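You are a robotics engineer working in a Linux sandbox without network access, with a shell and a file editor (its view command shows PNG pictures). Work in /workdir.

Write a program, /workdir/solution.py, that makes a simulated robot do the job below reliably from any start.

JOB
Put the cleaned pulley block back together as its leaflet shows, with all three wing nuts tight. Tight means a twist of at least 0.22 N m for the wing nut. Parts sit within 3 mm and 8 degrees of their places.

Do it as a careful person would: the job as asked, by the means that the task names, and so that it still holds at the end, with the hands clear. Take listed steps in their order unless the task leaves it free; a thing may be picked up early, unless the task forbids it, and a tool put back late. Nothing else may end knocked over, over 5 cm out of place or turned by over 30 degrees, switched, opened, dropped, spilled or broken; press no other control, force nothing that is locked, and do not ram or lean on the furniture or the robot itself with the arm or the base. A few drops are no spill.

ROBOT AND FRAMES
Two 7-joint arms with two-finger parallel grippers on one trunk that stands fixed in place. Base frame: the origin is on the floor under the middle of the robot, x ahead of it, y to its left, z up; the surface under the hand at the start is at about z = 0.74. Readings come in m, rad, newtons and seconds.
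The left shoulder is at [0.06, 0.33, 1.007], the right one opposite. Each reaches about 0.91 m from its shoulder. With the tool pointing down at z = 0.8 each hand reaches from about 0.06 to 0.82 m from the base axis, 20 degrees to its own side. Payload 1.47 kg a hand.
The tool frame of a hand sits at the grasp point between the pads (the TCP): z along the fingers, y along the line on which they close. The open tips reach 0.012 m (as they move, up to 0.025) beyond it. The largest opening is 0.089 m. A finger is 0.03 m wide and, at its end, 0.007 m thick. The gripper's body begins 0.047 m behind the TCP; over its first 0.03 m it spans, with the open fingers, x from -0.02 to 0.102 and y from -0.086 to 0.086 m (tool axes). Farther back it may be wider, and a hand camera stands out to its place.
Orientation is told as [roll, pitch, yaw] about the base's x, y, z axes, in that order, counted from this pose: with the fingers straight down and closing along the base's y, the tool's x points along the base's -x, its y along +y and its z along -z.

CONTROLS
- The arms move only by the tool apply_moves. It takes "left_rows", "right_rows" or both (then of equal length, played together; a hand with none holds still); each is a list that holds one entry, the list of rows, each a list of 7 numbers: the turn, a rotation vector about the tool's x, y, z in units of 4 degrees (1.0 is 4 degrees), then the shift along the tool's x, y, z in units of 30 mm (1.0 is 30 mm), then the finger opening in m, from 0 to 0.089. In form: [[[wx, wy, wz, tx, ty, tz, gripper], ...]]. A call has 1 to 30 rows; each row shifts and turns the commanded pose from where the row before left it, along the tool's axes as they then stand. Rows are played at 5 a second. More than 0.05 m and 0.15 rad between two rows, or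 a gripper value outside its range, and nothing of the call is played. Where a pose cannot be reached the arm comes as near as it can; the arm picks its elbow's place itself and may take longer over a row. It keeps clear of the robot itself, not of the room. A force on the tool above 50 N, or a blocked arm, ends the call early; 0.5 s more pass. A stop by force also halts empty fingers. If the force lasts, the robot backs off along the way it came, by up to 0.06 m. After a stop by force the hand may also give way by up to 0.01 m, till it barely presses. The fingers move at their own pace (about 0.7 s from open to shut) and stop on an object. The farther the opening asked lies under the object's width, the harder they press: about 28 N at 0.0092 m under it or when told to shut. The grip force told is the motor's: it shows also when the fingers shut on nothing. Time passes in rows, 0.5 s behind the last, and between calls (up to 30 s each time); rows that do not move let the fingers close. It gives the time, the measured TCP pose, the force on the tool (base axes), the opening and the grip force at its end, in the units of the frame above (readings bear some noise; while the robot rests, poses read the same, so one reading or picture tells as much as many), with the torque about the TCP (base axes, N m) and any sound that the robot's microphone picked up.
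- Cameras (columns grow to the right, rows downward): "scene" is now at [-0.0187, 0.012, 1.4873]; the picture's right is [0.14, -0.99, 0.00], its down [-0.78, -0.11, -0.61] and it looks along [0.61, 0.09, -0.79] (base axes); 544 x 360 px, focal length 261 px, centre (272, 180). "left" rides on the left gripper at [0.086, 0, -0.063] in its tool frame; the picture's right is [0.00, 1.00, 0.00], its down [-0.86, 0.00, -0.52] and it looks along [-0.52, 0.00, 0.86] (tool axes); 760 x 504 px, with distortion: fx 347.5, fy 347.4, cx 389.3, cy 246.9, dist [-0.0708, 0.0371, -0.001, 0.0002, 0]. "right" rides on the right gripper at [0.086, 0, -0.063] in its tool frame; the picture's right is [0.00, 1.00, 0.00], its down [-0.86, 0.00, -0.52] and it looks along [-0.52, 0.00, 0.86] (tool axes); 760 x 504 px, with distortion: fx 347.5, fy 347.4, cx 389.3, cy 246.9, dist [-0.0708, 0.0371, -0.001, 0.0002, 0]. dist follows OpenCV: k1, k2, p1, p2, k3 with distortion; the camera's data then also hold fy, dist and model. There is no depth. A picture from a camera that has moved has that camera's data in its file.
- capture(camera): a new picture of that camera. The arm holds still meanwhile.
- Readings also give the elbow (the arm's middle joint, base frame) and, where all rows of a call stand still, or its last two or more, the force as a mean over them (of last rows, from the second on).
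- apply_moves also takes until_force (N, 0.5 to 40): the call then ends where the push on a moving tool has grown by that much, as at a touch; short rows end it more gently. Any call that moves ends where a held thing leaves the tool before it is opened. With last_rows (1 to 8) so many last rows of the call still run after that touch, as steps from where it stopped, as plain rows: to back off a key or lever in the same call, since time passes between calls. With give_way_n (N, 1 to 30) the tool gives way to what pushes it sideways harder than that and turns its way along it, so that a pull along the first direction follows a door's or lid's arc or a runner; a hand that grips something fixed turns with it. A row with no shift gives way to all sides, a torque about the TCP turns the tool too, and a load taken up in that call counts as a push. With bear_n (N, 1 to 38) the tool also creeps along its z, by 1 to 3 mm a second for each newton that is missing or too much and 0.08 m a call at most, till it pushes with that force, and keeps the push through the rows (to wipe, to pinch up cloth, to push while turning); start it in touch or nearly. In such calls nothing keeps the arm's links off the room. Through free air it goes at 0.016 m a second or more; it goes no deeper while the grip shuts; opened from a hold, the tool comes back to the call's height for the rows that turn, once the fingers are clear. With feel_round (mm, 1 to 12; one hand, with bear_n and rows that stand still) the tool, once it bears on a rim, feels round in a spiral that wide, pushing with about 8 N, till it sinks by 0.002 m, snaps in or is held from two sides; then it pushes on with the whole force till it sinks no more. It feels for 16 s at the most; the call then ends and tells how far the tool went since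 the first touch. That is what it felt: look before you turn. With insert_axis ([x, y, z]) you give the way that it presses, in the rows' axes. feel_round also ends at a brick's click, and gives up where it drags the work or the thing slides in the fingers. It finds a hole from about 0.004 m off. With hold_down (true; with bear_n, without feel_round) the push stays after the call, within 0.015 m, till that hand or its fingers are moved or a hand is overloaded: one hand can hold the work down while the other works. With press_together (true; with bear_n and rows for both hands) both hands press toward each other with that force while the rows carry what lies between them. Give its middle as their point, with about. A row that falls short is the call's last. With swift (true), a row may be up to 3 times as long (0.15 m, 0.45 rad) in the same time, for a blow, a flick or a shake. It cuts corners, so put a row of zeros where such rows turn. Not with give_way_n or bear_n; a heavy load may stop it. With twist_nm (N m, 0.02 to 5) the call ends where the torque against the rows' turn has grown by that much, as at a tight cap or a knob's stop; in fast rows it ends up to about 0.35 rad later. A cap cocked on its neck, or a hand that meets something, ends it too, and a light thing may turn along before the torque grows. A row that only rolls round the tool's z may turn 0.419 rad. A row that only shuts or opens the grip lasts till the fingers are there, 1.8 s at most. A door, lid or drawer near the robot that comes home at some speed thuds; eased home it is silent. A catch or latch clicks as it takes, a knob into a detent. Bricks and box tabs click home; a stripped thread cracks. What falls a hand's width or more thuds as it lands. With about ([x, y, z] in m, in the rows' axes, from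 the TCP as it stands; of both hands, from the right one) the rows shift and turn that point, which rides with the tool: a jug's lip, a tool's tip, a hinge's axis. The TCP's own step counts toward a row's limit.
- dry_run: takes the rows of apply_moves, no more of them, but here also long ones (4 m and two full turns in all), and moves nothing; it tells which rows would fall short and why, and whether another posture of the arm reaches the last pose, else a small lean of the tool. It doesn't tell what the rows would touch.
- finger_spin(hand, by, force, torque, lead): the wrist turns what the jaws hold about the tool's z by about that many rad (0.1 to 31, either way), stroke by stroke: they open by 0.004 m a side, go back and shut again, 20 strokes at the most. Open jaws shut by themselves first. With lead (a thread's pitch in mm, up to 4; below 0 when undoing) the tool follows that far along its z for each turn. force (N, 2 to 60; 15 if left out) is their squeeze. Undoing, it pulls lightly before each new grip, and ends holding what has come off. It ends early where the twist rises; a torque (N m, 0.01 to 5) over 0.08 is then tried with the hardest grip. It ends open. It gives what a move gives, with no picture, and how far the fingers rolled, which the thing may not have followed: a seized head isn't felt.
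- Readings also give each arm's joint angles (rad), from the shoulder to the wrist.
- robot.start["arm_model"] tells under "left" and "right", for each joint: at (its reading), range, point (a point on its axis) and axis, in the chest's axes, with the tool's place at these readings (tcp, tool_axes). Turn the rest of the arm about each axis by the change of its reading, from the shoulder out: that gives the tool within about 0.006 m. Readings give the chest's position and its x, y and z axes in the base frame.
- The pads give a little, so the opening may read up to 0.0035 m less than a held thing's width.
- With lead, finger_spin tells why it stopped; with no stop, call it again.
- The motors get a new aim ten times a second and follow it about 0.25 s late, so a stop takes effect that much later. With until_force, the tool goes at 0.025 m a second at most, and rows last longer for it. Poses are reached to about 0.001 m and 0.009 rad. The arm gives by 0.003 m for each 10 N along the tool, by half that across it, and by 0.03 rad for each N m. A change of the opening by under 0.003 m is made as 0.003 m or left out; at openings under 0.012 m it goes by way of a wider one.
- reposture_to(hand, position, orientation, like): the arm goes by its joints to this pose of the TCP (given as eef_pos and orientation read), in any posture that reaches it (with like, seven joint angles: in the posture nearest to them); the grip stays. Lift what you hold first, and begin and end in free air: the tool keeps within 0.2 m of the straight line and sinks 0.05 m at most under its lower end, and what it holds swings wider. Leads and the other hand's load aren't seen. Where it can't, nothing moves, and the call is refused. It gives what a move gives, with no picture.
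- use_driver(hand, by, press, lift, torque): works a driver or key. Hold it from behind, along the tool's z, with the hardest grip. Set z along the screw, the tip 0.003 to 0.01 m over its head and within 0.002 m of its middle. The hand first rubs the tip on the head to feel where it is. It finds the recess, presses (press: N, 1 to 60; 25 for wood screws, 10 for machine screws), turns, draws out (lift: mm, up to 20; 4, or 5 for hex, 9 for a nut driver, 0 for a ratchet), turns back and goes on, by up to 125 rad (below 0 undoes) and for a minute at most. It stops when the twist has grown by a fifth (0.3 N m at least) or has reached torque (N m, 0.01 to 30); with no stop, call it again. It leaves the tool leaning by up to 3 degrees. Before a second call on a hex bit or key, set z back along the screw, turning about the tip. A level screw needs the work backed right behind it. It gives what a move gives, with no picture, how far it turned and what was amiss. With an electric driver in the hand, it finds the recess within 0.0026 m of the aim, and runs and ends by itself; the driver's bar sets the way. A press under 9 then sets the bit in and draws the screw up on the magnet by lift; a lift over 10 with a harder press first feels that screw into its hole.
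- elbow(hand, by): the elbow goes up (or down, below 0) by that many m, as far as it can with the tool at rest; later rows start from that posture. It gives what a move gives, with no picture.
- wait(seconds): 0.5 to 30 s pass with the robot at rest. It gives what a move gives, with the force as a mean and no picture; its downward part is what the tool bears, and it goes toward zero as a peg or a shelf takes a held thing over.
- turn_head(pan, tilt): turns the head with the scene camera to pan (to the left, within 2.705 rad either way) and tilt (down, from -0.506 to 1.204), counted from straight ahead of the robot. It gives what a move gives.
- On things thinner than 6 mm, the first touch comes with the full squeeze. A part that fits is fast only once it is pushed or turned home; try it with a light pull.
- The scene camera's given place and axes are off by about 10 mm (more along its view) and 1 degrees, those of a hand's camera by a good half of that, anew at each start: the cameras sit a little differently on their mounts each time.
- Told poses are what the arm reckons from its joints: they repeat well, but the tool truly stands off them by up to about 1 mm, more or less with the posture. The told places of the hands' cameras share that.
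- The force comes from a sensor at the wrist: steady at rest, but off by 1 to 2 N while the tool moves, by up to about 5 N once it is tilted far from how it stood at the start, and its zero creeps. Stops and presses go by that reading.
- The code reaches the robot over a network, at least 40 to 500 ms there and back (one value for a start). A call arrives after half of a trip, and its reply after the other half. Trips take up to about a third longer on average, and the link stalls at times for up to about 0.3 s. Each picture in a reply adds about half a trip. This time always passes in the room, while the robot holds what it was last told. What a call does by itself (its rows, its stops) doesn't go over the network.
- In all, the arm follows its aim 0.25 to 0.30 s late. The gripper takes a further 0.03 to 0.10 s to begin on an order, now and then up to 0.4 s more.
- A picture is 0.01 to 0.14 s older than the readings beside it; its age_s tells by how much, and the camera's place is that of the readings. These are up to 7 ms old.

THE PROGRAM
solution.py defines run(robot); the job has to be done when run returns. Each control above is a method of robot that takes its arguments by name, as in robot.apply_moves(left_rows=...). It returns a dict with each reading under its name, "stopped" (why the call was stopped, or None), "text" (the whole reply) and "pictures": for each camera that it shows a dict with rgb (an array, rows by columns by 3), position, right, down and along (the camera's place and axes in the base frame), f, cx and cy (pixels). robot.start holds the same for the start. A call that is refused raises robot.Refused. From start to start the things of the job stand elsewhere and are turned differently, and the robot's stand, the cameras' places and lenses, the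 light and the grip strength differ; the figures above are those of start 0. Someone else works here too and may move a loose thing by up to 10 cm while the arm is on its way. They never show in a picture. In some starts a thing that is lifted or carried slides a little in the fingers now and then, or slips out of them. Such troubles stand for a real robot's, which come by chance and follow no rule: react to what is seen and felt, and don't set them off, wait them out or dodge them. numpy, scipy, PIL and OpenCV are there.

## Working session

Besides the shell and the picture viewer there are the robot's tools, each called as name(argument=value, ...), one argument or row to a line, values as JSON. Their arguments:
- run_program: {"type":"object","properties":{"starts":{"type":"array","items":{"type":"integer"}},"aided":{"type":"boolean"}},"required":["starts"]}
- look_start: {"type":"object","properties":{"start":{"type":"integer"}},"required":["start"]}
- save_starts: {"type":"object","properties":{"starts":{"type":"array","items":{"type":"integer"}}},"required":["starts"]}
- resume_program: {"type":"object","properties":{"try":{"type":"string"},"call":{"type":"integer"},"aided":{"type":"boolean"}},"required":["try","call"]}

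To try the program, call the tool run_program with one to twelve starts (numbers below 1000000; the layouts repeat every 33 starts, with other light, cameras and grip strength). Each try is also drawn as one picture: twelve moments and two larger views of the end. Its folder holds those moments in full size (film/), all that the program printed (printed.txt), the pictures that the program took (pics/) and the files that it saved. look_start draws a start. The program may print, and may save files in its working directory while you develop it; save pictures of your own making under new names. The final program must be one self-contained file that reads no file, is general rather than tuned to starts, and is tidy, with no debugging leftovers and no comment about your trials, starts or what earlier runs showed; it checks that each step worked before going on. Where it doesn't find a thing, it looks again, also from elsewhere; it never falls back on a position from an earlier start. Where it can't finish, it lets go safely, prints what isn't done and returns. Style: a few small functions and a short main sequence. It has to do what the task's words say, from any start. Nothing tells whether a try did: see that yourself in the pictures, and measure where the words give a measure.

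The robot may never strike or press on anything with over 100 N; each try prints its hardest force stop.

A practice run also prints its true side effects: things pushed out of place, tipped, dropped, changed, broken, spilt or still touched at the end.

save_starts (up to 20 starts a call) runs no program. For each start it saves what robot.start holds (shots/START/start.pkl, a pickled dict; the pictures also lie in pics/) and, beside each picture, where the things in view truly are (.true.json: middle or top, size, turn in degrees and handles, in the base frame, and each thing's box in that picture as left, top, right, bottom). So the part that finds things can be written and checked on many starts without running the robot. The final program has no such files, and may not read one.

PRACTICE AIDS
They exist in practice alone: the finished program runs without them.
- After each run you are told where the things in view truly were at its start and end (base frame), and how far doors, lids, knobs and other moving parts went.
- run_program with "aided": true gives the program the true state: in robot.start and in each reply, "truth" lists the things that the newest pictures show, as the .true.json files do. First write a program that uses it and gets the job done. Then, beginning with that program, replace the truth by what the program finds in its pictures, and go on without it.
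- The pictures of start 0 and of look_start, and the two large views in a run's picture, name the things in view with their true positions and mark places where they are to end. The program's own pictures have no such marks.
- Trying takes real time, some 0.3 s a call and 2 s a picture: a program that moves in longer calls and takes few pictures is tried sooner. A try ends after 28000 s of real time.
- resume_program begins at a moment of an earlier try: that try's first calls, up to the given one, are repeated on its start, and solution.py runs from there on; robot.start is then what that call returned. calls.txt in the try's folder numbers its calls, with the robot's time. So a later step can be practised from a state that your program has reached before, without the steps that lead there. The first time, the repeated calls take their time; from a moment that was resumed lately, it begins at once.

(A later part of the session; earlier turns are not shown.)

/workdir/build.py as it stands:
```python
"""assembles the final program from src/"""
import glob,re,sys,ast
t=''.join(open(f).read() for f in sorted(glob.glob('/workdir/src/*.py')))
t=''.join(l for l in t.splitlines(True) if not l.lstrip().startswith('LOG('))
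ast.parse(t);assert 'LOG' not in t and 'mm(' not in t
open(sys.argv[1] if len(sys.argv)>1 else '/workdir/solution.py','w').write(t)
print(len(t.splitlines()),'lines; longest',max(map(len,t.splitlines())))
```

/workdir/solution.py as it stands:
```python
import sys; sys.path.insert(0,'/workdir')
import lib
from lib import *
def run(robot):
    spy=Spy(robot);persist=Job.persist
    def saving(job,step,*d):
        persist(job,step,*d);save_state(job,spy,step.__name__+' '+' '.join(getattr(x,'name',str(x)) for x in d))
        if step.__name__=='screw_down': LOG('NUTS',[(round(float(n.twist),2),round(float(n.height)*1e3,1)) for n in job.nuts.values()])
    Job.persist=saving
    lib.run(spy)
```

run_program(
  starts=[135,139,146,153,154,161,163,174,178,189],
)

```text
start 135: the program ran to its end; ended at 1488 s after 662 calls; force stops 0; side effects: none; picture: runs/031_start135/film.png
truly, at the start (base frame, m): red pinned cheek plate middle [0.528, 0.038, 0.77], turned 134.0 degrees; grooved sheave middle [0.679, 0.265, 0.748], turned -115.0 degrees; brass bush middle [0.513, 0.311, 0.749], turned -78.0 degrees; tall black spacer middle [0.708, 0.184, 0.749], turned 66.0 degrees; short silver collar middle [0.563, -0.084, 0.746], turned -28.0 degrees; grooved sheave middle [0.413, 0.17, 0.748], turned -180.0 degrees; brass bush middle [0.638, 0.09, 0.749], turned 99.0 degrees; tall black spacer middle [0.601, 0.165, 0.749], turned -13.0 degrees; short silver collar middle [0.627, 0.05, 0.746], turned 50.0 degrees; yellow hook middle [0.68, 0.409, 0.748], turned 44.0 degrees; grey middle plate middle [0.624, -0.285, 0.756], turned -95.0 degrees; red cover plate middle [0.715, -0.281, 0.756], turned -95.0 degrees; wide washer middle [0.7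, 0.117, 0.756], turned -78.0 degrees; wide washer middle [0.711, 0.063, 0.756], turned -78.0 degrees; wide washer middle [0.723, 0.009, 0.756], turned -78.0 degrees; wing nut middle [0.426, -0.045, 0.749], turned 140.0 degrees
truly, at the end (base frame, m): red pinned cheek plate middle [0.463, 0.074, 0.77], turned 109.0 degrees; grooved sheave middle [0.463, 0.074, 0.776], turned -153.0 degrees; grooved sheave middle [0.463, 0.074, 0.753], turned 142.0 degrees; yellow hook middle [0.491, -0.01, 0.765], turned 110.0 degrees; grey middle plate middle [0.453, 0.104, 0.765], turned 109.0 degrees; red cover plate middle [0.463, 0.074, 0.787], turned 109.0 degrees; wide washer middle [0.481, 0.022, 0.791], turned -151.0 degrees; wide washer middle [0.463, 0.074, 0.791], turned -159.0 degrees; wing nut middle [0.445, 0.126, 0.801], turned 28.0 degrees; wing nut middle [0.463, 0.074, 0.801], turned -96.0 degrees; rusty size seventeen socket middle [0.515, -0.42, 0.754], turned -90.0 degrees; rusty size twenty-four socket middle [0.515, -0.485, 0.758], turned -90.0 degrees; rusty size fourteen socket middle [0.515, -0.55, 0.753], turned -90.0 degrees; rusty size nineteen socket middle [0.58, -0.42, 0.755], turned -90.0 degrees; rusty size twelve socket middle [0.58, -0.485, 0.752], turned -90.0 degrees; rusty size twenty-two socket middle [0.58, -0.55, 0.756], turned -90.0 degrees
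The pulley block is together and its three wing nuts are tight.

start 139: the program ran to its end; ended at 21 s after 14 calls; force stops 0; side effects: none; picture: runs/031_start139/film.png
truly, at the start (base frame, m): red pinned cheek plate middle [0.584, 0.023, 0.77], turned -93.0 degrees; grooved sheave middle [0.451, 0.014, 0.748], turned 52.0 degrees; brass bush middle [0.525, 0.152, 0.749], turned -93.0 degrees; tall black spacer middle [0.571, 0.346, 0.749], turned 176.0 degrees; short silver collar middle [0.372, -0.191, 0.746], turned 16.0 degrees; grooved sheave middle [0.5, -0.122, 0.748], turned -77.0 degrees; brass bush middle [0.587, -0.115, 0.749], turned -1.0 degrees; tall black spacer middle [0.655, 0.274, 0.749], turned 158.0 degrees; short silver collar middle [0.448, -0.207, 0.746], turned -39.0 degrees; yellow hook middle [0.556, 0.237, 0.748], turned -77.0 degrees; grey middle plate middle [0.731, -0.231, 0.756], turned -89.0 degrees; red cover plate middle [0.821, -0.216, 0.756], turned -89.0 degrees; wide washer middle [0.699, 0.09, 0.756], turned -99.0 degrees; wide washer middle [0.69, 0.036, 0.756], turned -99.0 degrees; wide washer middle [0.682, -0.019, 0.756], turned -99.0 degrees; wing nut middle [0.7, 0.15, 0.749], turned -92.0 degrees
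truly, at the end (base frame, m): red pinned cheek plate middle [0.584, 0.023, 0.77], turned -93.0 degrees; grooved sheave middle [0.451, 0.014, 0.748], turned 52.0 degrees; brass bush middle [0.525, 0.152, 0.749], turned -93.0 degrees; tall black spacer middle [0.571, 0.346, 0.749], turned 176.0 degrees; grooved sheave middle [0.5, -0.122, 0.748], turned -77.0 degrees; brass bush middle [0.587, -0.115, 0.749], turned -1.0 degrees; tall black spacer middle [0.655, 0.274, 0.749], turned 158.0 degrees; short silver collar middle [0.448, -0.207, 0.746], turned -39.0 degrees; yellow hook middle [0.556, 0.237, 0.748], turned -77.0 degrees; grey middle plate middle [0.731, -0.231, 0.756], turned -89.0 degrees; red cover plate middle [0.821, -0.216, 0.756], turned -89.0 degrees; wide washer middle [0.699, 0.09, 0.756], turned -99.0 degrees; wide washer middle [0.69, 0.036, 0.756], turned -99.0 degrees; wide washer middle [0.682, -0.019, 0.756], turned -99.0 degrees; wing nut middle [0.7, 0.15, 0.749], turned -92.0 degrees; wing nut middle [0.637, -0.194, 0.749], turned -20.0 degrees
Stopped: the right arm has not got where it was sent. Not done: look the table over; set up the cheek plate; put on the collar; put on the spacer; put on the bush; put on the sheave; put on the hook; put on the middle plate; put on the collar; put on the spacer; put on the bush; put on the sheave; put on the cover plate; put on the washer; put on the washer; put on the washer; start the wing nut on the hook pin; tighten the wing nut on the hook pin; start the wing nut on the middle pin; tighten the wing nut on the middle pin; start the wing nut on the tie pin; tighten the wing nut on the tie pin; retighten the wing nut on the hook pin; retighten the wing nut on the middle pin; retighten the wing nut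 on the tie pin.

start 146: the program ran to its end; ended at 1288 s after 587 calls; force stops 0; side effects: none; picture: runs/031_start146/film.png
truly, at the start (base frame, m): red pinned cheek plate middle [0.459, 0.093, 0.77], turned -110.0 degrees; grooved sheave middle [0.497, 0.475, 0.748], turned 104.0 degrees; brass bush middle [0.611, 0.515, 0.749], turned 33.0 degrees; tall black spacer middle [0.558, -0.076, 0.749], turned 168.0 degrees; short silver collar middle [0.743, 0.137, 0.746], turned -45.0 degrees; grooved sheave middle [0.581, 0.213, 0.748], turned 179.0 degrees; brass bush middle [0.691, 0.442, 0.749], turned -91.0 degrees; tall black spacer middle [0.599, 0.037, 0.749], turned -124.0 degrees; short silver collar middle [0.591, -0.125, 0.746], turned 140.0 degrees; yellow hook middle [0.68, 0.286, 0.748], turned 66.0 degrees; grey middle plate middle [0.705, -0.126, 0.756], turned -105.0 degrees; red cover plate middle [0.796, -0.138, 0.756], turned -105.0 degrees; wide washer middle [0.671, 0.181, 0.756], turned -89.0 degrees; wide washer middle [0.672, 0.126, 0.756], turned -89.0 degrees; wide washer middle [0.673, 0.071, 0.756], turned -89.0 degrees; wing nut middle [0.576, -0.168, 0.749], turned 19.0 degrees
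truly, at the end (base frame, m): red pinned cheek plate middle [0.42, 0.01, 0.77], turned -141.0 degrees; yellow hook middle [0.489, 0.065, 0.765], turned -140.0 degrees; grey middle plate middle [0.396, -0.009, 0.765], turned -141.0 degrees; red cover plate middle [0.42, 0.01, 0.787], turned -141.0 degrees; wide washer middle [0.378, -0.025, 0.791], turned 141.0 degrees; wide washer middle [0.463, 0.044, 0.791], turned 141.0 degrees; wide washer middle [0.421, 0.011, 0.791], turned -140.0 degrees; wing nut middle [0.377, -0.024, 0.801], turned -168.0 degrees; wing nut middle [0.463, 0.044, 0.801], turned 114.0 degrees; rusty size fourteen socket middle [0.515, -0.45, 0.753], turned -90.0 degrees; rusty size twenty-four socket middle [0.515, -0.385, 0.758], turned -90.0 degrees; rusty size seventeen socket middle [0.515, -0.32, 0.754], turned -90.0 degrees; rusty size twenty-two socket middle [0.58, -0.45, 0.756], turned -90.0 degrees; rusty size twelve socket middle [0.58, -0.385, 0.752], turned -90.0 degrees; rusty size nineteen socket middle [0.58, -0.32, 0.755], turned -90.0 degrees; white rack base middle [0.57, -0.6, 0.792], turned -90.0 degrees
The pulley block is together and its three wing nuts are tight.

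start 153: the program ran to its end; ended at 1198 s after 590 calls; force stops 0; side effects: none; picture: runs/031_start153/film.png
truly, at the start (base frame, m): red pinned cheek plate middle [0.633, 0.176, 0.77], turned -109.0 degrees; grooved sheave middle [0.569, 0.355, 0.748], turned 27.0 degrees; brass bush middle [0.483, 0.318, 0.749], turned 148.0 degrees; tall black spacer middle [0.73, 0.049, 0.749], turned -72.0 degrees; short silver collar middle [0.725, 0.323, 0.746], turned -175.0 degrees; grooved sheave middle [0.523, 0.08, 0.748], turned 35.0 degrees; brass bush middle [0.751, 0.389, 0.749], turned 122.0 degrees; tall black spacer middle [0.613, 0.5, 0.749], turned 54.0 degrees; short silver collar middle [0.524, -0.124, 0.746], turned -22.0 degrees; yellow hook middle [0.715, 0.472, 0.748], turned 93.0 degrees; grey middle plate middle [0.715, -0.091, 0.756], turned -90.0 degrees; red cover plate middle [0.805, -0.078, 0.756], turned -90.0 degrees; wide washer middle [0.735, 0.24, 0.756], turned -90.0 degrees; wide washer middle [0.735, 0.185, 0.756], turned -90.0 degrees; wide washer middle [0.735, 0.13, 0.756], turned -90.0 degrees; wing nut middle [0.532, -0.071, 0.749], turned -100.0 degrees
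truly, at the end (base frame, m): red pinned cheek plate middle [0.436, -0.014, 0.77], turned 41.0 degrees; yellow hook middle [0.503, 0.044, 0.765], turned -138.0 degrees; grey middle plate middle [0.413, -0.035, 0.765], turned -139.0 degrees; red cover plate middle [0.436, -0.014, 0.787], turned -139.0 degrees; wide washer middle [0.478, 0.022, 0.791], turned 142.0 degrees; wide washer middle [0.436, -0.014, 0.791], turned 143.0 degrees; wide washer middle [0.395, -0.051, 0.791], turned 144.0 degrees; wing nut middle [0.478, 0.022, 0.801], turned 17.0 degrees; wing nut middle [0.395, -0.05, 0.801], turned -47.0 degrees; wing nut middle [0.436, -0.014, 0.801], turned 129.0 degrees; rusty size fourteen socket middle [0.565, -0.4, 0.753], turned -90.0 degrees; rusty size twenty-four socket middle [0.565, -0.335, 0.758], turned -90.0 degrees; rusty size twenty-two socket middle [0.63, -0.4, 0.756], turned -90.0 degrees; rusty size seventeen socket middle [0.565, -0.27, 0.754], turned -90.0 degrees; white rack base middle [0.62, -0.55, 0.792], turned -90.0 degrees; rusty size twelve socket middle [0.63, -0.335, 0.752], turned -90.0 degrees
The pulley block is together and its three wing nuts are tight.

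start 154: the program ran to its end; ended at 1287 s after 577 calls; force stops 0; side effects: none; picture: runs/031_start154/film.png
truly, at the start (base frame, m): red pinned cheek plate middle [0.6, 0.207, 0.77], turned -93.0 degrees; grooved sheave middle [0.675, 0.505, 0.748], turned 53.0 degrees; brass bush middle [0.406, 0.219, 0.749], turned -173.0 degrees; tall black spacer middle [0.509, 0.121, 0.749], turned 141.0 degrees; short silver collar middle [0.444, 0.04, 0.746], turned 82.0 degrees; grooved sheave middle [0.639, 0.048, 0.748], turned -125.0 degrees; brass bush middle [0.795, 0.134, 0.749], turned -155.0 degrees; tall black spacer middle [0.722, -0.033, 0.749], turned -47.0 degrees; short silver collar middle [0.55, 0.063, 0.746], turned 30.0 degrees; yellow hook middle [0.629, 0.395, 0.748], turned -130.0 degrees; grey middle plate middle [0.746, -0.164, 0.756], turned -82.0 degrees; red cover plate middle [0.834, -0.139, 0.756], turned -82.0 degrees; wide washer middle [0.735, 0.19, 0.756], turned -90.0 degrees; wide washer middle [0.735, 0.135, 0.756], turned -90.0 degrees; wide washer middle [0.735, 0.08, 0.756], turned -90.0 degrees; wing nut middle [0.672, 0.251, 0.749], turned 48.0 degrees
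truly, at the end (base frame, m): red pinned cheek plate middle [0.46, 0.008, 0.77], turned -51.0 degrees; yellow hook middle [0.515, -0.061, 0.765], turned 130.0 degrees; grey middle plate middle [0.44, 0.032, 0.765], turned 129.0 degrees; red cover plate middle [0.46, 0.008, 0.787], turned 129.0 degrees; wide washer middle [0.426, 0.051, 0.791], turned -129.0 degrees; wide washer middle [0.494, -0.035, 0.791], turned -127.0 degrees; wide washer middle [0.46, 0.008, 0.791], turned -126.0 degrees; wing nut middle [0.425, 0.05, 0.801], turned 142.0 degrees; wing nut middle [0.495, -0.035, 0.801], turned -160.0 degrees; wing nut middle [0.46, 0.008, 0.801], turned 50.0 degrees; rusty size fourteen socket middle [0.565, -0.45, 0.753], turned -90.0 degrees; rusty size twenty-four socket middle [0.565, -0.385, 0.758], turned -90.0 degrees; rusty size seventeen socket middle [0.565, -0.32, 0.754], turned -90.0 degrees; rusty size twenty-two socket middle [0.63, -0.45, 0.756], turned -90.0 degrees; rusty size twelve socket middle [0.63, -0.385, 0.752], turned -90.0 degrees; rusty size nineteen socket middle [0.63, -0.32, 0.755], turned -90.0 degrees
The pulley block is together and its three wing nuts are tight.

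start 161: the program ran to its end; ended at 1174 s after 598 calls; force stops 0; side effects: none; picture: runs/031_start161/film.png
truly, at the start (base frame, m): red pinned cheek plate middle [0.356, 0.26, 0.77], turned 95.0 degrees; grooved sheave middle [0.646, 0.229, 0.748], turned -140.0 degrees; brass bush middle [0.566, 0.319, 0.749], turned -57.0 degrees; tall black spacer middle [0.715, 0.501, 0.749], turned -177.0 degrees; short silver collar middle [0.862, -0.083, 0.746], turned -14.0 degrees; grooved sheave middle [0.674, 0.409, 0.748], turned -18.0 degrees; brass bush middle [0.754, 0.044, 0.749], turned -104.0 degrees; tall black spacer middle [0.637, 0.081, 0.749], turned 103.0 degrees; short silver collar middle [0.601, -0.177, 0.746], turned -61.0 degrees; yellow hook middle [0.524, 0.573, 0.748], turned 99.0 degrees; grey middle plate middle [0.705, -0.079, 0.756], turned -90.0 degrees; red cover plate middle [0.795, -0.067, 0.756], turned -90.0 degrees; wide washer middle [0.732, 0.266, 0.756], turned -84.0 degrees; wide washer middle [0.738, 0.211, 0.756], turned -84.0 degrees; wide washer middle [0.744, 0.157, 0.756], turned -84.0 degrees; wing nut middle [0.491, 0.185, 0.749], turned 5.0 degrees
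truly, at the end (base frame, m): red pinned cheek plate middle [0.483, 0.047, 0.77], turned -77.0 degrees; yellow hook middle [0.501, -0.039, 0.765], turned 104.0 degrees; grey middle plate middle [0.476, 0.078, 0.765], turned 103.0 degrees; red cover plate middle [0.483, 0.048, 0.787], turned 103.0 degrees; wide washer middle [0.471, 0.101, 0.791], turned -155.0 degrees; wide washer middle [0.483, 0.048, 0.791], turned -156.0 degrees; wide washer middle [0.494, -0.006, 0.791], turned -155.0 degrees; wing nut middle [0.47, 0.101, 0.801], turned 131.0 degrees; wing nut middle [0.495, -0.006, 0.801], turned -9.0 degrees; wing nut middle [0.482, 0.047, 0.801], turned 101.0 degrees; rusty size fourteen socket middle [0.565, -0.4, 0.753], turned -90.0 degrees; rusty size twenty-four socket middle [0.565, -0.335, 0.758], turned -90.0 degrees; rusty size twenty-two socket middle [0.63, -0.4, 0.756], turned -90.0 degrees; rusty size seventeen socket middle [0.565, -0.27, 0.754], turned -90.0 degrees; white rack base middle [0.62, -0.55, 0.792], turned -90.0 degrees; rusty size twelve socket middle [0.63, -0.335, 0.752], turned -90.0 degrees
The pulley block is together and its three wing nuts are tight.

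start 163: the program ran to its end; ended at 1262 s after 569 calls; force stops 0; side effects: none; picture: runs/031_start163/film.png
truly, at the start (base frame, m): red pinned cheek plate middle [0.571, 0.122, 0.77], turned -95.0 degrees; grooved sheave middle [0.584, 0.339, 0.748], turned -38.0 degrees; brass bush middle [0.661, 0.408, 0.749], turned -171.0 degrees; tall black spacer middle [0.636, 0.161, 0.749], turned -51.0 degrees; short silver collar middle [0.576, -0.042, 0.746], turned 86.0 degrees; grooved sheave middle [0.468, 0.175, 0.748], turned -143.0 degrees; brass bush middle [0.605, 0.24, 0.749], turned 77.0 degrees; tall black spacer middle [0.664, 0.472, 0.749], turned -111.0 degrees; short silver collar middle [0.885, -0.077, 0.746], turned 57.0 degrees; yellow hook middle [0.436, 0.314, 0.748], turned 80.0 degrees; grey middle plate middle [0.674, -0.147, 0.756], turned -93.0 degrees; red cover plate middle [0.765, -0.14, 0.756], turned -93.0 degrees; wide washer middle [0.681, 0.207, 0.756], turned -83.0 degrees; wide washer middle [0.687, 0.152, 0.756], turned -83.0 degrees; wide washer middle [0.694, 0.097, 0.756], turned -83.0 degrees; wing nut middle [0.459, 0.036, 0.749], turned 116.0 degrees
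truly, at the end (base frame, m): red pinned cheek plate middle [0.391, -0.008, 0.77], turned -138.0 degrees; yellow hook middle [0.456, 0.052, 0.765], turned -136.0 degrees; grey middle plate middle [0.368, -0.029, 0.765], turned -137.0 degrees; red cover plate middle [0.39, -0.008, 0.787], turned -138.0 degrees; wide washer middle [0.35, -0.045, 0.791], turned 144.0 degrees; wide washer middle [0.431, 0.029, 0.791], turned 132.0 degrees; wide washer middle [0.391, -0.008, 0.791], turned 132.0 degrees; wing nut middle [0.35, -0.045, 0.801], turned -59.0 degrees; wing nut middle [0.391, -0.008, 0.801], turned 40.0 degrees; wing nut middle [0.431, 0.029, 0.801], turned -163.0 degrees; rusty size fourteen socket middle [0.515, -0.45, 0.753], turned -90.0 degrees; rusty size twenty-four socket middle [0.515, -0.385, 0.758], turned -90.0 degrees; rusty size seventeen socket middle [0.515, -0.32, 0.754], turned -90.0 degrees; rusty size twenty-two socket middle [0.58, -0.45, 0.756], turned -90.0 degrees; rusty size twelve socket middle [0.58, -0.385, 0.752], turned -90.0 degrees; rusty size nineteen socket middle [0.58, -0.32, 0.755], turned -90.0 degrees
The pulley block is together and its three wing nuts are tight.

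start 174: the program ran to its end; ended at 1172 s after 584 calls; force stops 0; side effects: none; picture: runs/031_start174/film.png
truly, at the start (base frame, m): red pinned cheek plate middle [0.581, 0.186, 0.77], turned 79.0 degrees; grooved sheave middle [0.667, 0.501, 0.748], turned 113.0 degrees; brass bush middle [0.475, 0.238, 0.749], turned -151.0 degrees; tall black spacer middle [0.513, 0.401, 0.749], turned 14.0 degrees; short silver collar middle [0.505, 0.347, 0.746], turned -165.0 degrees; grooved sheave middle [0.616, 0.413, 0.748], turned -90.0 degrees; brass bush middle [0.737, 0.384, 0.749], turned 150.0 degrees; tall black spacer middle [0.412, 0.053, 0.749], turned 20.0 degrees; short silver collar middle [0.556, -0.092, 0.746], turned -101.0 degrees; yellow hook middle [0.727, 0.294, 0.748], turned 82.0 degrees; grey middle plate middle [0.734, -0.121, 0.756], turned -102.0 degrees; red cover plate middle [0.825, -0.128, 0.756], turned -102.0 degrees; wide washer middle [0.673, 0.163, 0.756], turned -83.0 degrees; wide washer middle [0.679, 0.108, 0.756], turned -83.0 degrees; wide washer middle [0.685, 0.053, 0.756], turned -83.0 degrees; wing nut middle [0.648, -0.063, 0.749], turned -114.0 degrees
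truly, at the end (base frame, m): red pinned cheek plate middle [0.454, 0.006, 0.77], turned 121.0 degrees; yellow hook middle [0.409, 0.082, 0.765], turned -58.0 degrees; grey middle plate middle [0.47, -0.022, 0.765], turned -59.0 degrees; red cover plate middle [0.454, 0.005, 0.787], turned 121.0 degrees; wide washer middle [0.426, 0.053, 0.791], turned -134.0 degrees; wide washer middle [0.454, 0.005, 0.791], turned -134.0 degrees; wide washer middle [0.482, -0.042, 0.791], turned -134.0 degrees; wing nut middle [0.426, 0.053, 0.801], turned 104.0 degrees; rusty size fourteen socket middle [0.515, -0.45, 0.753], turned -90.0 degrees; rusty size twenty-four socket middle [0.515, -0.385, 0.758], turned -90.0 degrees; rusty size seventeen socket middle [0.515, -0.32, 0.754], turned -90.0 degrees; rusty size twenty-two socket middle [0.58, -0.45, 0.756], turned -90.0 degrees; rusty size twelve socket middle [0.58, -0.385, 0.752], turned -90.0 degrees; rusty size nineteen socket middle [0.58, -0.32, 0.755], turned -90.0 degrees; white rack base middle [0.57, -0.6, 0.792], turned -90.0 degrees; long grey tube middle [0.66, -0.47, 0.762], turned -90.0 degrees
The pulley block is together and its three wing nuts are tight.

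start 178: the program ran to its end; ended at 1203 s after 519 calls; force stops 0; side effects: none; picture: runs/031_start178/film.png
truly, at the start (base frame, m): red pinned cheek plate middle [0.439, 0.006, 0.77], turned 1.0 degrees; grooved sheave middle [0.472, 0.295, 0.748], turned -48.0 degrees; brass bush middle [0.647, 0.213, 0.749], turned -158.0 degrees; tall black spacer middle [0.545, 0.012, 0.749], turned -48.0 degrees; short silver collar middle [0.587, -0.075, 0.746], turned -73.0 degrees; grooved sheave middle [0.561, 0.172, 0.748], turned 41.0 degrees; brass bush middle [0.666, 0.154, 0.749], turned -94.0 degrees; tall black spacer middle [0.718, 0.289, 0.749], turned 134.0 degrees; short silver collar middle [0.668, -0.049, 0.746], turned 171.0 degrees; yellow hook middle [0.763, -0.102, 0.748], turned 5.0 degrees; grey middle plate middle [0.679, -0.26, 0.756], turned -90.0 degrees; red cover plate middle [0.769, -0.248, 0.756], turned -90.0 degrees; wide washer middle [0.737, 0.123, 0.756], turned -95.0 degrees; wide washer middle [0.732, 0.069, 0.756], turned -95.0 degrees; wide washer middle [0.726, 0.014, 0.756], turned -95.0 degrees; wing nut middle [0.634, 0.081, 0.749], turned -152.0 degrees
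truly, at the end (base frame, m): red pinned cheek plate middle [0.432, 0.005, 0.77], turned -87.0 degrees; grooved sheave middle [0.472, 0.295, 0.748], turned -48.0 degrees; brass bush middle [0.647, 0.213, 0.749], turned -158.0 degrees; tall black spacer middle [0.435, -0.05, 0.754], turned -104.0 degrees; short silver collar middle [0.587, -0.075, 0.746], turned -73.0 degrees; grooved sheave middle [0.561, 0.172, 0.748], turned 41.0 degrees; brass bush middle [0.432, 0.005, 0.754], turned -165.0 degrees; tall black spacer middle [0.718, 0.289, 0.749], turned 134.0 degrees; short silver collar middle [0.429, 0.06, 0.751], turned 115.0 degrees; yellow hook middle [0.763, -0.102, 0.748], turned 5.0 degrees; grey middle plate middle [0.679, -0.26, 0.756], turned -90.0 degrees; red cover plate middle [0.769, -0.248, 0.756], turned -90.0 degrees; wing nut middle [0.634, 0.081, 0.749], turned -152.0 degrees; wing nut middle [0.499, 0.08, 0.749], turned -73.0 degrees; wing nut middle [0.558, -0.131, 0.749], turned 101.0 degrees; rusty size seventeen socket middle [0.565, -0.42, 0.754], turned -90.0 degrees
Stopped: no sheave is to be seen. Not done: put on the sheave; put on the hook; put on the middle plate; put on the collar; put on the spacer; put on the bush; put on the sheave; put on the cover plate; put on the washer; put on the washer; put on the washer; start the wing nut on the hook pin; tighten the wing nut on the hook pin; start the wing nut on the middle pin; tighten the wing nut on the middle pin; start the wing nut on the tie pin; tighten the wing nut on the tie pin; retighten the wing nut on the hook pin; retighten the wing nut on the middle pin; retighten the wing nut on the tie pin.

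start 189: the program ran to its end; ended at 1338 s after 542 calls; force stops 0; side effects: none; picture: runs/031_start189/film.png
truly, at the start (base frame, m): red pinned cheek plate middle [0.61, 0.079, 0.77], turned -93.0 degrees; grooved sheave middle [0.519, 0.115, 0.748], turned 138.0 degrees; brass bush middle [0.735, 0.431, 0.749], turned 26.0 degrees; tall black spacer middle [0.562, -0.054, 0.749], turned -47.0 degrees; short silver collar middle [0.852, -0.106, 0.746], turned 171.0 degrees; grooved sheave middle [0.465, 0.326, 0.748], turned 3.0 degrees; brass bush middle [0.742, 0.238, 0.749], turned 19.0 degrees; tall black spacer middle [0.746, 0.14, 0.749], turned 56.0 degrees; short silver collar middle [0.719, -0.056, 0.746], turned 62.0 degrees; yellow hook middle [0.646, 0.22, 0.748], turned 10.0 degrees; grey middle plate middle [0.677, -0.182, 0.756], turned -98.0 degrees; red cover plate middle [0.768, -0.181, 0.756], turned -98.0 degrees; wide washer middle [0.697, 0.145, 0.756], turned -87.0 degrees; wide washer middle [0.699, 0.09, 0.756], turned -87.0 degrees; wide washer middle [0.702, 0.035, 0.756], turned -87.0 degrees; wing nut middle [0.434, 0.16, 0.749], turned 9.0 degrees
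truly, at the end (base frame, m): red pinned cheek plate middle [0.442, 0.0, 0.77], turned 1.0 degrees; grooved sheave middle [0.443, 0.0, 0.775], turned 170.0 degrees; brass bush middle [0.442, 0.0, 0.776], turned 12.0 degrees; tall black spacer middle [0.497, 0.001, 0.776], turned -75.0 degrees; short silver collar middle [0.387, -0.001, 0.78], turned -113.0 degrees; short silver collar middle [0.387, -0.001, 0.751], turned 33.0 degrees; yellow hook middle [0.353, -0.002, 0.763], turned 3.0 degrees; grey middle plate middle [0.474, 0.001, 0.765], turned 2.0 degrees; red cover plate middle [0.768, -0.181, 0.756], turned -98.0 degrees; wing nut middle [0.434, 0.16, 0.749], turned 9.0 degrees; wing nut middle [0.529, -0.107, 0.749], turned 11.0 degrees; wing nut middle [0.537, -0.18, 0.749], turned 96.0 degrees; rusty size twenty-four socket middle [0.515, -0.435, 0.758], turned -90.0 degrees; rusty size fourteen socket middle [0.515, -0.5, 0.753], turned -90.0 degrees; rusty size seventeen socket middle [0.515, -0.37, 0.754], turned -90.0 degrees; rusty size twelve socket middle [0.58, -0.435, 0.752], turned -90.0 degrees
Stopped: no cover plate is to be seen. Not done: put on the cover plate; put on the washer; put on the washer; put on the washer; start the wing nut on the hook pin; tighten the wing nut on the hook pin; start the wing nut on the middle pin; tighten the wing nut on the middle pin; start the wing nut on the tie pin; tighten the wing nut on the tie pin; retighten the wing nut on the hook pin; retighten the wing nut on the middle pin; retighten the wing nut on the tie pin.
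```

```bash
cd /workdir && python build.py /tmp/final.py; awk -F'[][]' '$2<=14' runs/031_start139/log.txt | grep -v '   pic' | sed -e 's/ M \[[^]]*\]//' -e 's/    apply//' | cut -c1-260 | head -22; tail -5 runs/031_start139/calls.txt | cut -c1-300; for s in 178 189; do echo == $s; ./lg 031_start$s | grep survey | cut -c1-900; done; ./lg 031_start178 | sed -n '/STATE fit bush/,$p' | head -14 | cut -c1-140;  ./lg 031_start189 | sed -n '/STATE fit sheave 0 27/,$p' | head -14 | cut -c1-140
```

```text
1321 lines; longest 109
[1]  r 27  [0.4272, -0.3765, 1.0176] [-0.2, -0.1, -74.7] F [0.2, -0.4, 0.4] w 0.0889 0.1 q [-2.54, -1.93, 0.47, 2.07, 1.35, 2.69, 3.06] t 4.1 
[1] TROUBLE the right arm has not got where it was sent
[2]  r 9  [0.4266, -0.3797, 1.0181] [-0.1, -0.1, -75.3] F [0.1, -0.3, 0.0] w 0.0889 0.1 q [-2.57, -1.93, 0.45, 2.06, 1.36, 2.71, 3.06] t 5.0 
[2] TROUBLE the right arm has not got where it was sent
[3]  r 9  [0.4265, -0.3799, 1.0182] [-0.1, 0.0, -75.4] F [0.0, -0.2, -0.2] w 0.0889 0.0 q [-2.57, -1.93, 0.45, 2.06, 1.36, 2.71, 3.06] t 6.1 
[3] TROUBLE the right arm has not got where it was sent
[4]  r 9  [0.4265, -0.3799, 1.0181] [-0.1, 0.0, -75.4] F [0.0, -0.3, -0.1] w 0.0889 0.0 q [-2.57, -1.93, 0.45, 2.06, 1.36, 2.71, 3.06] t 7.1 
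[4] TROUBLE the right arm has not got where it was sent
[5]  r 9  [0.4265, -0.3799, 1.0181] [-0.1, 0.0, -75.4] F [0.0, -0.2, -0.1] w 0.0889 0.0 q [-2.57, -1.93, 0.45, 2.06, 1.36, 2.71, 3.06] t 8.0 
[5] TROUBLE the right arm has not got where it was sent
[6]  r 9  [0.4265, -0.3799, 1.0181] [-0.1, 0.0, -75.4] F [0.0, -0.2, -0.1] w 0.0889 0.1 q [-2.57, -1.93, 0.45, 2.06, 1.36, 2.71, 3.06] t 9.0 
[6] TROUBLE the right arm has not got where it was sent
[7]  r 9  [0.4265, -0.3799, 1.0181] [-0.1, 0.0, -75.4] F [0.0, -0.2, 0.0] w 0.0889 0.1 q [-2.57, -1.93, 0.45, 2.06, 1.36, 2.71, 3.06] t 10.0 
[7] TROUBLE the right arm has not got where it was sent
[8]  r 9  [0.4265, -0.3799, 1.0181] [-0.1, 0.0, -75.4] F [0.1, -0.1, -0.1] w 0.0889 0.1 q [-2.57, -1.93, 0.45, 2.06, 1.36, 2.71, 3.06] t 11.0 
[8] TROUBLE the right arm has not got where it was sent
[9]  r 9  [0.4265, -0.3799, 1.0181] [-0.1, 0.0, -75.4] F [0.0, -0.1, -0.1] w 0.0889 0.1 q [-2.57, -1.93, 0.45, 2.06, 1.36, 2.71, 3.06] t 12.0 
[9] TROUBLE the right arm has not got where it was sent
[10]  r 9  [0.4265, -0.3799, 1.0181] [-0.1, 0.0, -75.4] F [0.0, -0.2, 0.0] w 0.0889 0.1 q [-2.57, -1.93, 0.45, 2.06, 1.36, 2.71, 3.06] t 13.0 
[10] TROUBLE the right arm has not got where it was sent
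[11]  r 9  [0.4265, -0.3799, 1.0181] [-0.1, 0.0, -75.4] F [0.0, -0.3, -0.2] w 0.0889 0.1 q [-2.57, -1.93, 0.45, 2.06, 1.36, 2.71, 3.06] t 14.0 
[11] TROUBLE the right arm has not got where it was sent
10 13.0 s apply_moves
11 14.0 s apply_moves
12 14.9 s apply_moves
13 19.5 s apply_moves
14 20.5 s apply_moves
== 178
[22] survey [('wing nut', 496.0, 80.0, 0.84), ('collar', 664.0, -43.0, 0.98), ('washer', 726.0, 69.0, 0.96), ('wing nut', 633.0, 82.0, 0.82), ('bush', 663.0, 159.0, 0.91), ('bush', 646.0, 215.0, 0.85), ('washer', 730.0, 129.0, 0.97), ('sheave', 554.0, 175.0, 0.94), ('sheave', 470.0, 293.0, 0.91), ('spacer', 712.0, 296.0, 0.94), ('spacer', 540.0, 14.0, 0.95), ('cheek plate', 437.0, 6.0, 0.9), ('hook', 789.0, -99.0, 0.93), ('collar', 584.0, -73.0, 0.96), ('washer', 721.0, 15.0, 0.97), ('cover plate', 762.0, -246.0, 0.93), ('middle plate', 675.0, -227.0, 0.97), ('wing nut', 555.0, -131.0, 0.9)]
[22] STATE survey  t 45.7
== 189
[25] survey [('sheave', 521.0, 117.0, 0.94), ('cheek plate', 612.0, 82.0, 0.93), ('washer', 701.0, 91.0, 0.96), ('hook', 679.0, 226.0, 0.96), ('bush', 744.0, 238.0, 0.9), ('washer', 697.0, 145.0, 0.98), ('spacer', 747.0, 140.0, 0.96), ('wing nut', 435.0, 161.0, 0.91), ('sheave', 465.0, 327.0, 0.98), ('bush', 737.0, 432.0, 0.89), ('spacer', 575.0, -52.0, 0.95), ('wing nut', 534.0, -106.0, 0.84), ('collar', 869.0, -106.0, 0.91), ('collar', 731.0, -54.0, 0.95), ('washer', 714.0, 40.0, 0.98), ('cover plate', 783.0, -178.0, 0.9), ('middle plate', 693.0, -147.0, 0.97), ('wing nut', 542.0, -176.0, 0.87)]
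[25] STATE survey  t 52.0
[227] STATE fit bush 0 5 t 529.2
[229] locate sheave False 0.74 0.38 1.0 [561.02 171.65 740.     0.  ] True
[231] locate sheave False 0.74 0.38 1.0 [561.05 171.4  740.     0.  ] True
[231] search sheave [561.39 171.45 740.  ] None 1
[233] locate sheave False 0.74 0.38 1.0 [561.05 171.32 740.     0.  ] True
[235] locate sheave False 0.74 0.38 1.0 [561.02 171.36 740.     0.  ] True
[235] search sheave [560.77 171.39 740.  ] None 1
[237] locate sheave False 0.74 0.38 1.0 [561.24 171.5  740.     0.  ] True
[239] locate sheave False 0.74 0.38 1.0 [561.03 171.32 740.     0.  ] True
[239] search sheave [560.76 171.34 740.  ] None 1
[241] locate sheave False 0.74 0.38 1.0 [561.05 171.74 740.     0.  ] True
[243] locate sheave False 0.74 0.38 1.0 [561.24 171.5  740.     0.  ] True
[243] search sheave [560.75 171.34 740.  ] None 1
[245] locate sheave False 0.74 0.38 1.0 [561.12 171.46 740.     0.  ] True
[250] STATE fit sheave 0 27 t 571.1
[253] block right [ 0.13 -0.6   0.    0.03] 0.9 0.73 0.74
[255] locate cover plate False 0.74 0.33 0.41 [ 766.   -184.23  740.     84.41] True
[255] locate cover plate False 0.754 0.35 0.99 [ 768.16 -180.25  754.     82.33] True
[257] locate cover plate False 0.74 0.33 0.48 [ 765.43 -185.03  740.     84.42] True
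[257] locate cover plate False 0.754 0.35 0.97 [ 768.1  -180.4   754.     82.27] True
[257] search cover plate [ 767.54 -180.01  740.  ] None 1
[259] locate cover plate False 0.74 0.32 0.47 [ 766.06 -184.08  740.     84.31] True
[259] locate cover plate False 0.754 0.36 0.97 [ 768.27 -180.23  754.     82.26] True
[261] locate cover plate False 0.74 0.33 0.47 [ 765.4  -184.72  740.     84.33] True
[261] locate cover plate False 0.754 0.37 0.99 [ 768.01 -180.37  754.     82.28] True
[261] search cover plate [ 767.94 -181.34  740.  ] None 1
[263] locate cover plate False 0.74 0.31 0.49 [ 765.89 -184.12  740.     84.4 ] True
[263] locate cover plate False 0.754 0.36 0.99 [ 768.02 -180.19  754.     82.3 ] True
```

```bash
cd /workdir && for s in 135 146 153 154 161 163 174; do echo "== $s"; ./ev 031_start$s 100 | grep -v -e STATE -e 'put down cheek' -e 'press '; ./lg 031_start$s | grep NUTS | tail -1; done
```

```text
== 135
[89] TROUBLE the spacer has been moved
[103] put down spacer True [510.24 212. 740. 137.11]
[203] felt round [-4.45 0.79 -2.1 -0.22 0.86] [3.1 1. 3.4]
[239] felt round [-0.06 -0.03 -0.3 -0.16 -0.11] [-0.3 -0.3 0.3]
[250] TROUBLE the left arm has not got where it was sent
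[274] pressed [ 3.09 -3.03 0.91 -0.02 -0.23]
[287] TROUBLE the right arm has not got where it was sent
[301] TROUBLE the jaws have not closed on the cover plate
[310] TROUBLE the right arm has not got where it was sent
[543] TROUBLE the right arm has not got where it was sent
[661] NUTS [(0.34, 0.0), (0.46, 0.0), (0.37, 0.0)]
== 146
[145] TROUBLE the left arm has not got where it was sent
[229] felt round [-0.23 0.17 -0.5 0.16 0. ] [ 0.3 -0.1 -0.2]
[254] pressed [ 3. -2.1 -0.18 -0.12 0. ]
[271] felt round [-0.53 0.03 0.9 -0.15 -0.02] [ 0.3 0.1 -0.3]
[328] put down wing nut True [550.14 50.27 739.9 41.07]
[585] NUTS [(0.38, 0.0), (0.47, 0.0), (0.39, 0.0)]
== 153
[82] TROUBLE the collar has been moved
[114] put down spacer True [440.59 137.95 740.1 -4.47]
[226] felt round [ 0.23 0.37 -0.2 0.17 0.23] [-0.1 -0.4 -0.1]
[243] felt round [ 3.24 0.96 -0.8 -0.34 0.11] [-1.5 -2.7 0.5]
[264] pressed [ 3.12 -3.57 0.65 -0.12 -0.23]
[589] NUTS [(0.4, 0.0), (0.52, 0.0), (0.34, 0.0)]
== 154
[114] put down bush True [469.21 132.63 739.7 139.52]
[206] put down spacer True [ 480.48 -114.06 740.2 5.79]
[260] pressed [ 2.16 -3.67 0.22 -0.08 0.11]
[283] felt round [-1.1 -0.35 0.8 0.04 0.11] [-0.4 0.2 -0.4]
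[576] NUTS [(0.33, 0.0), (0.41, 0.0), (0.34, 0.0)]
== 161
[86] TROUBLE the collar has been moved
[128] put down bush True [480.7 94.96 740.2 -19.82]
[206] put down collar True [480.5 -96.95 739.6 106. ]
[270] pressed [ 2.91 -1.77 0.46 -0.14 -0.23]
[597] NUTS [(0.4, 0.0), (0.44, 0.0), (0.36, 0.0)]
== 163
[134] felt round [-0.69 2.59 11.4 -0.25 0.29] [-0.6 -2.5 3.1]
[141] pressed [ 3.72 -0.69 -0.09 -0.12 0. ]
[189] put down collar True [ 500.21 -131.78 741. 106.51]
[253] pressed [ 3.26 -2.34 0.11 -0.2 0.11]
[568] NUTS [(0.38, 0.0), (0.47, 0.0), (0.36, 0.0)]
== 174
[157] put down hook True [ 470.73 280.14 739.7 -186.66]
[253] pressed [ 2.19 -2.89 0.7 0.18 0.17]
[324] TROUBLE the wing nut has been moved
[583] NUTS [(0.37, 0.0), (0.47, 0.0), (0.41, 0.0)]
```

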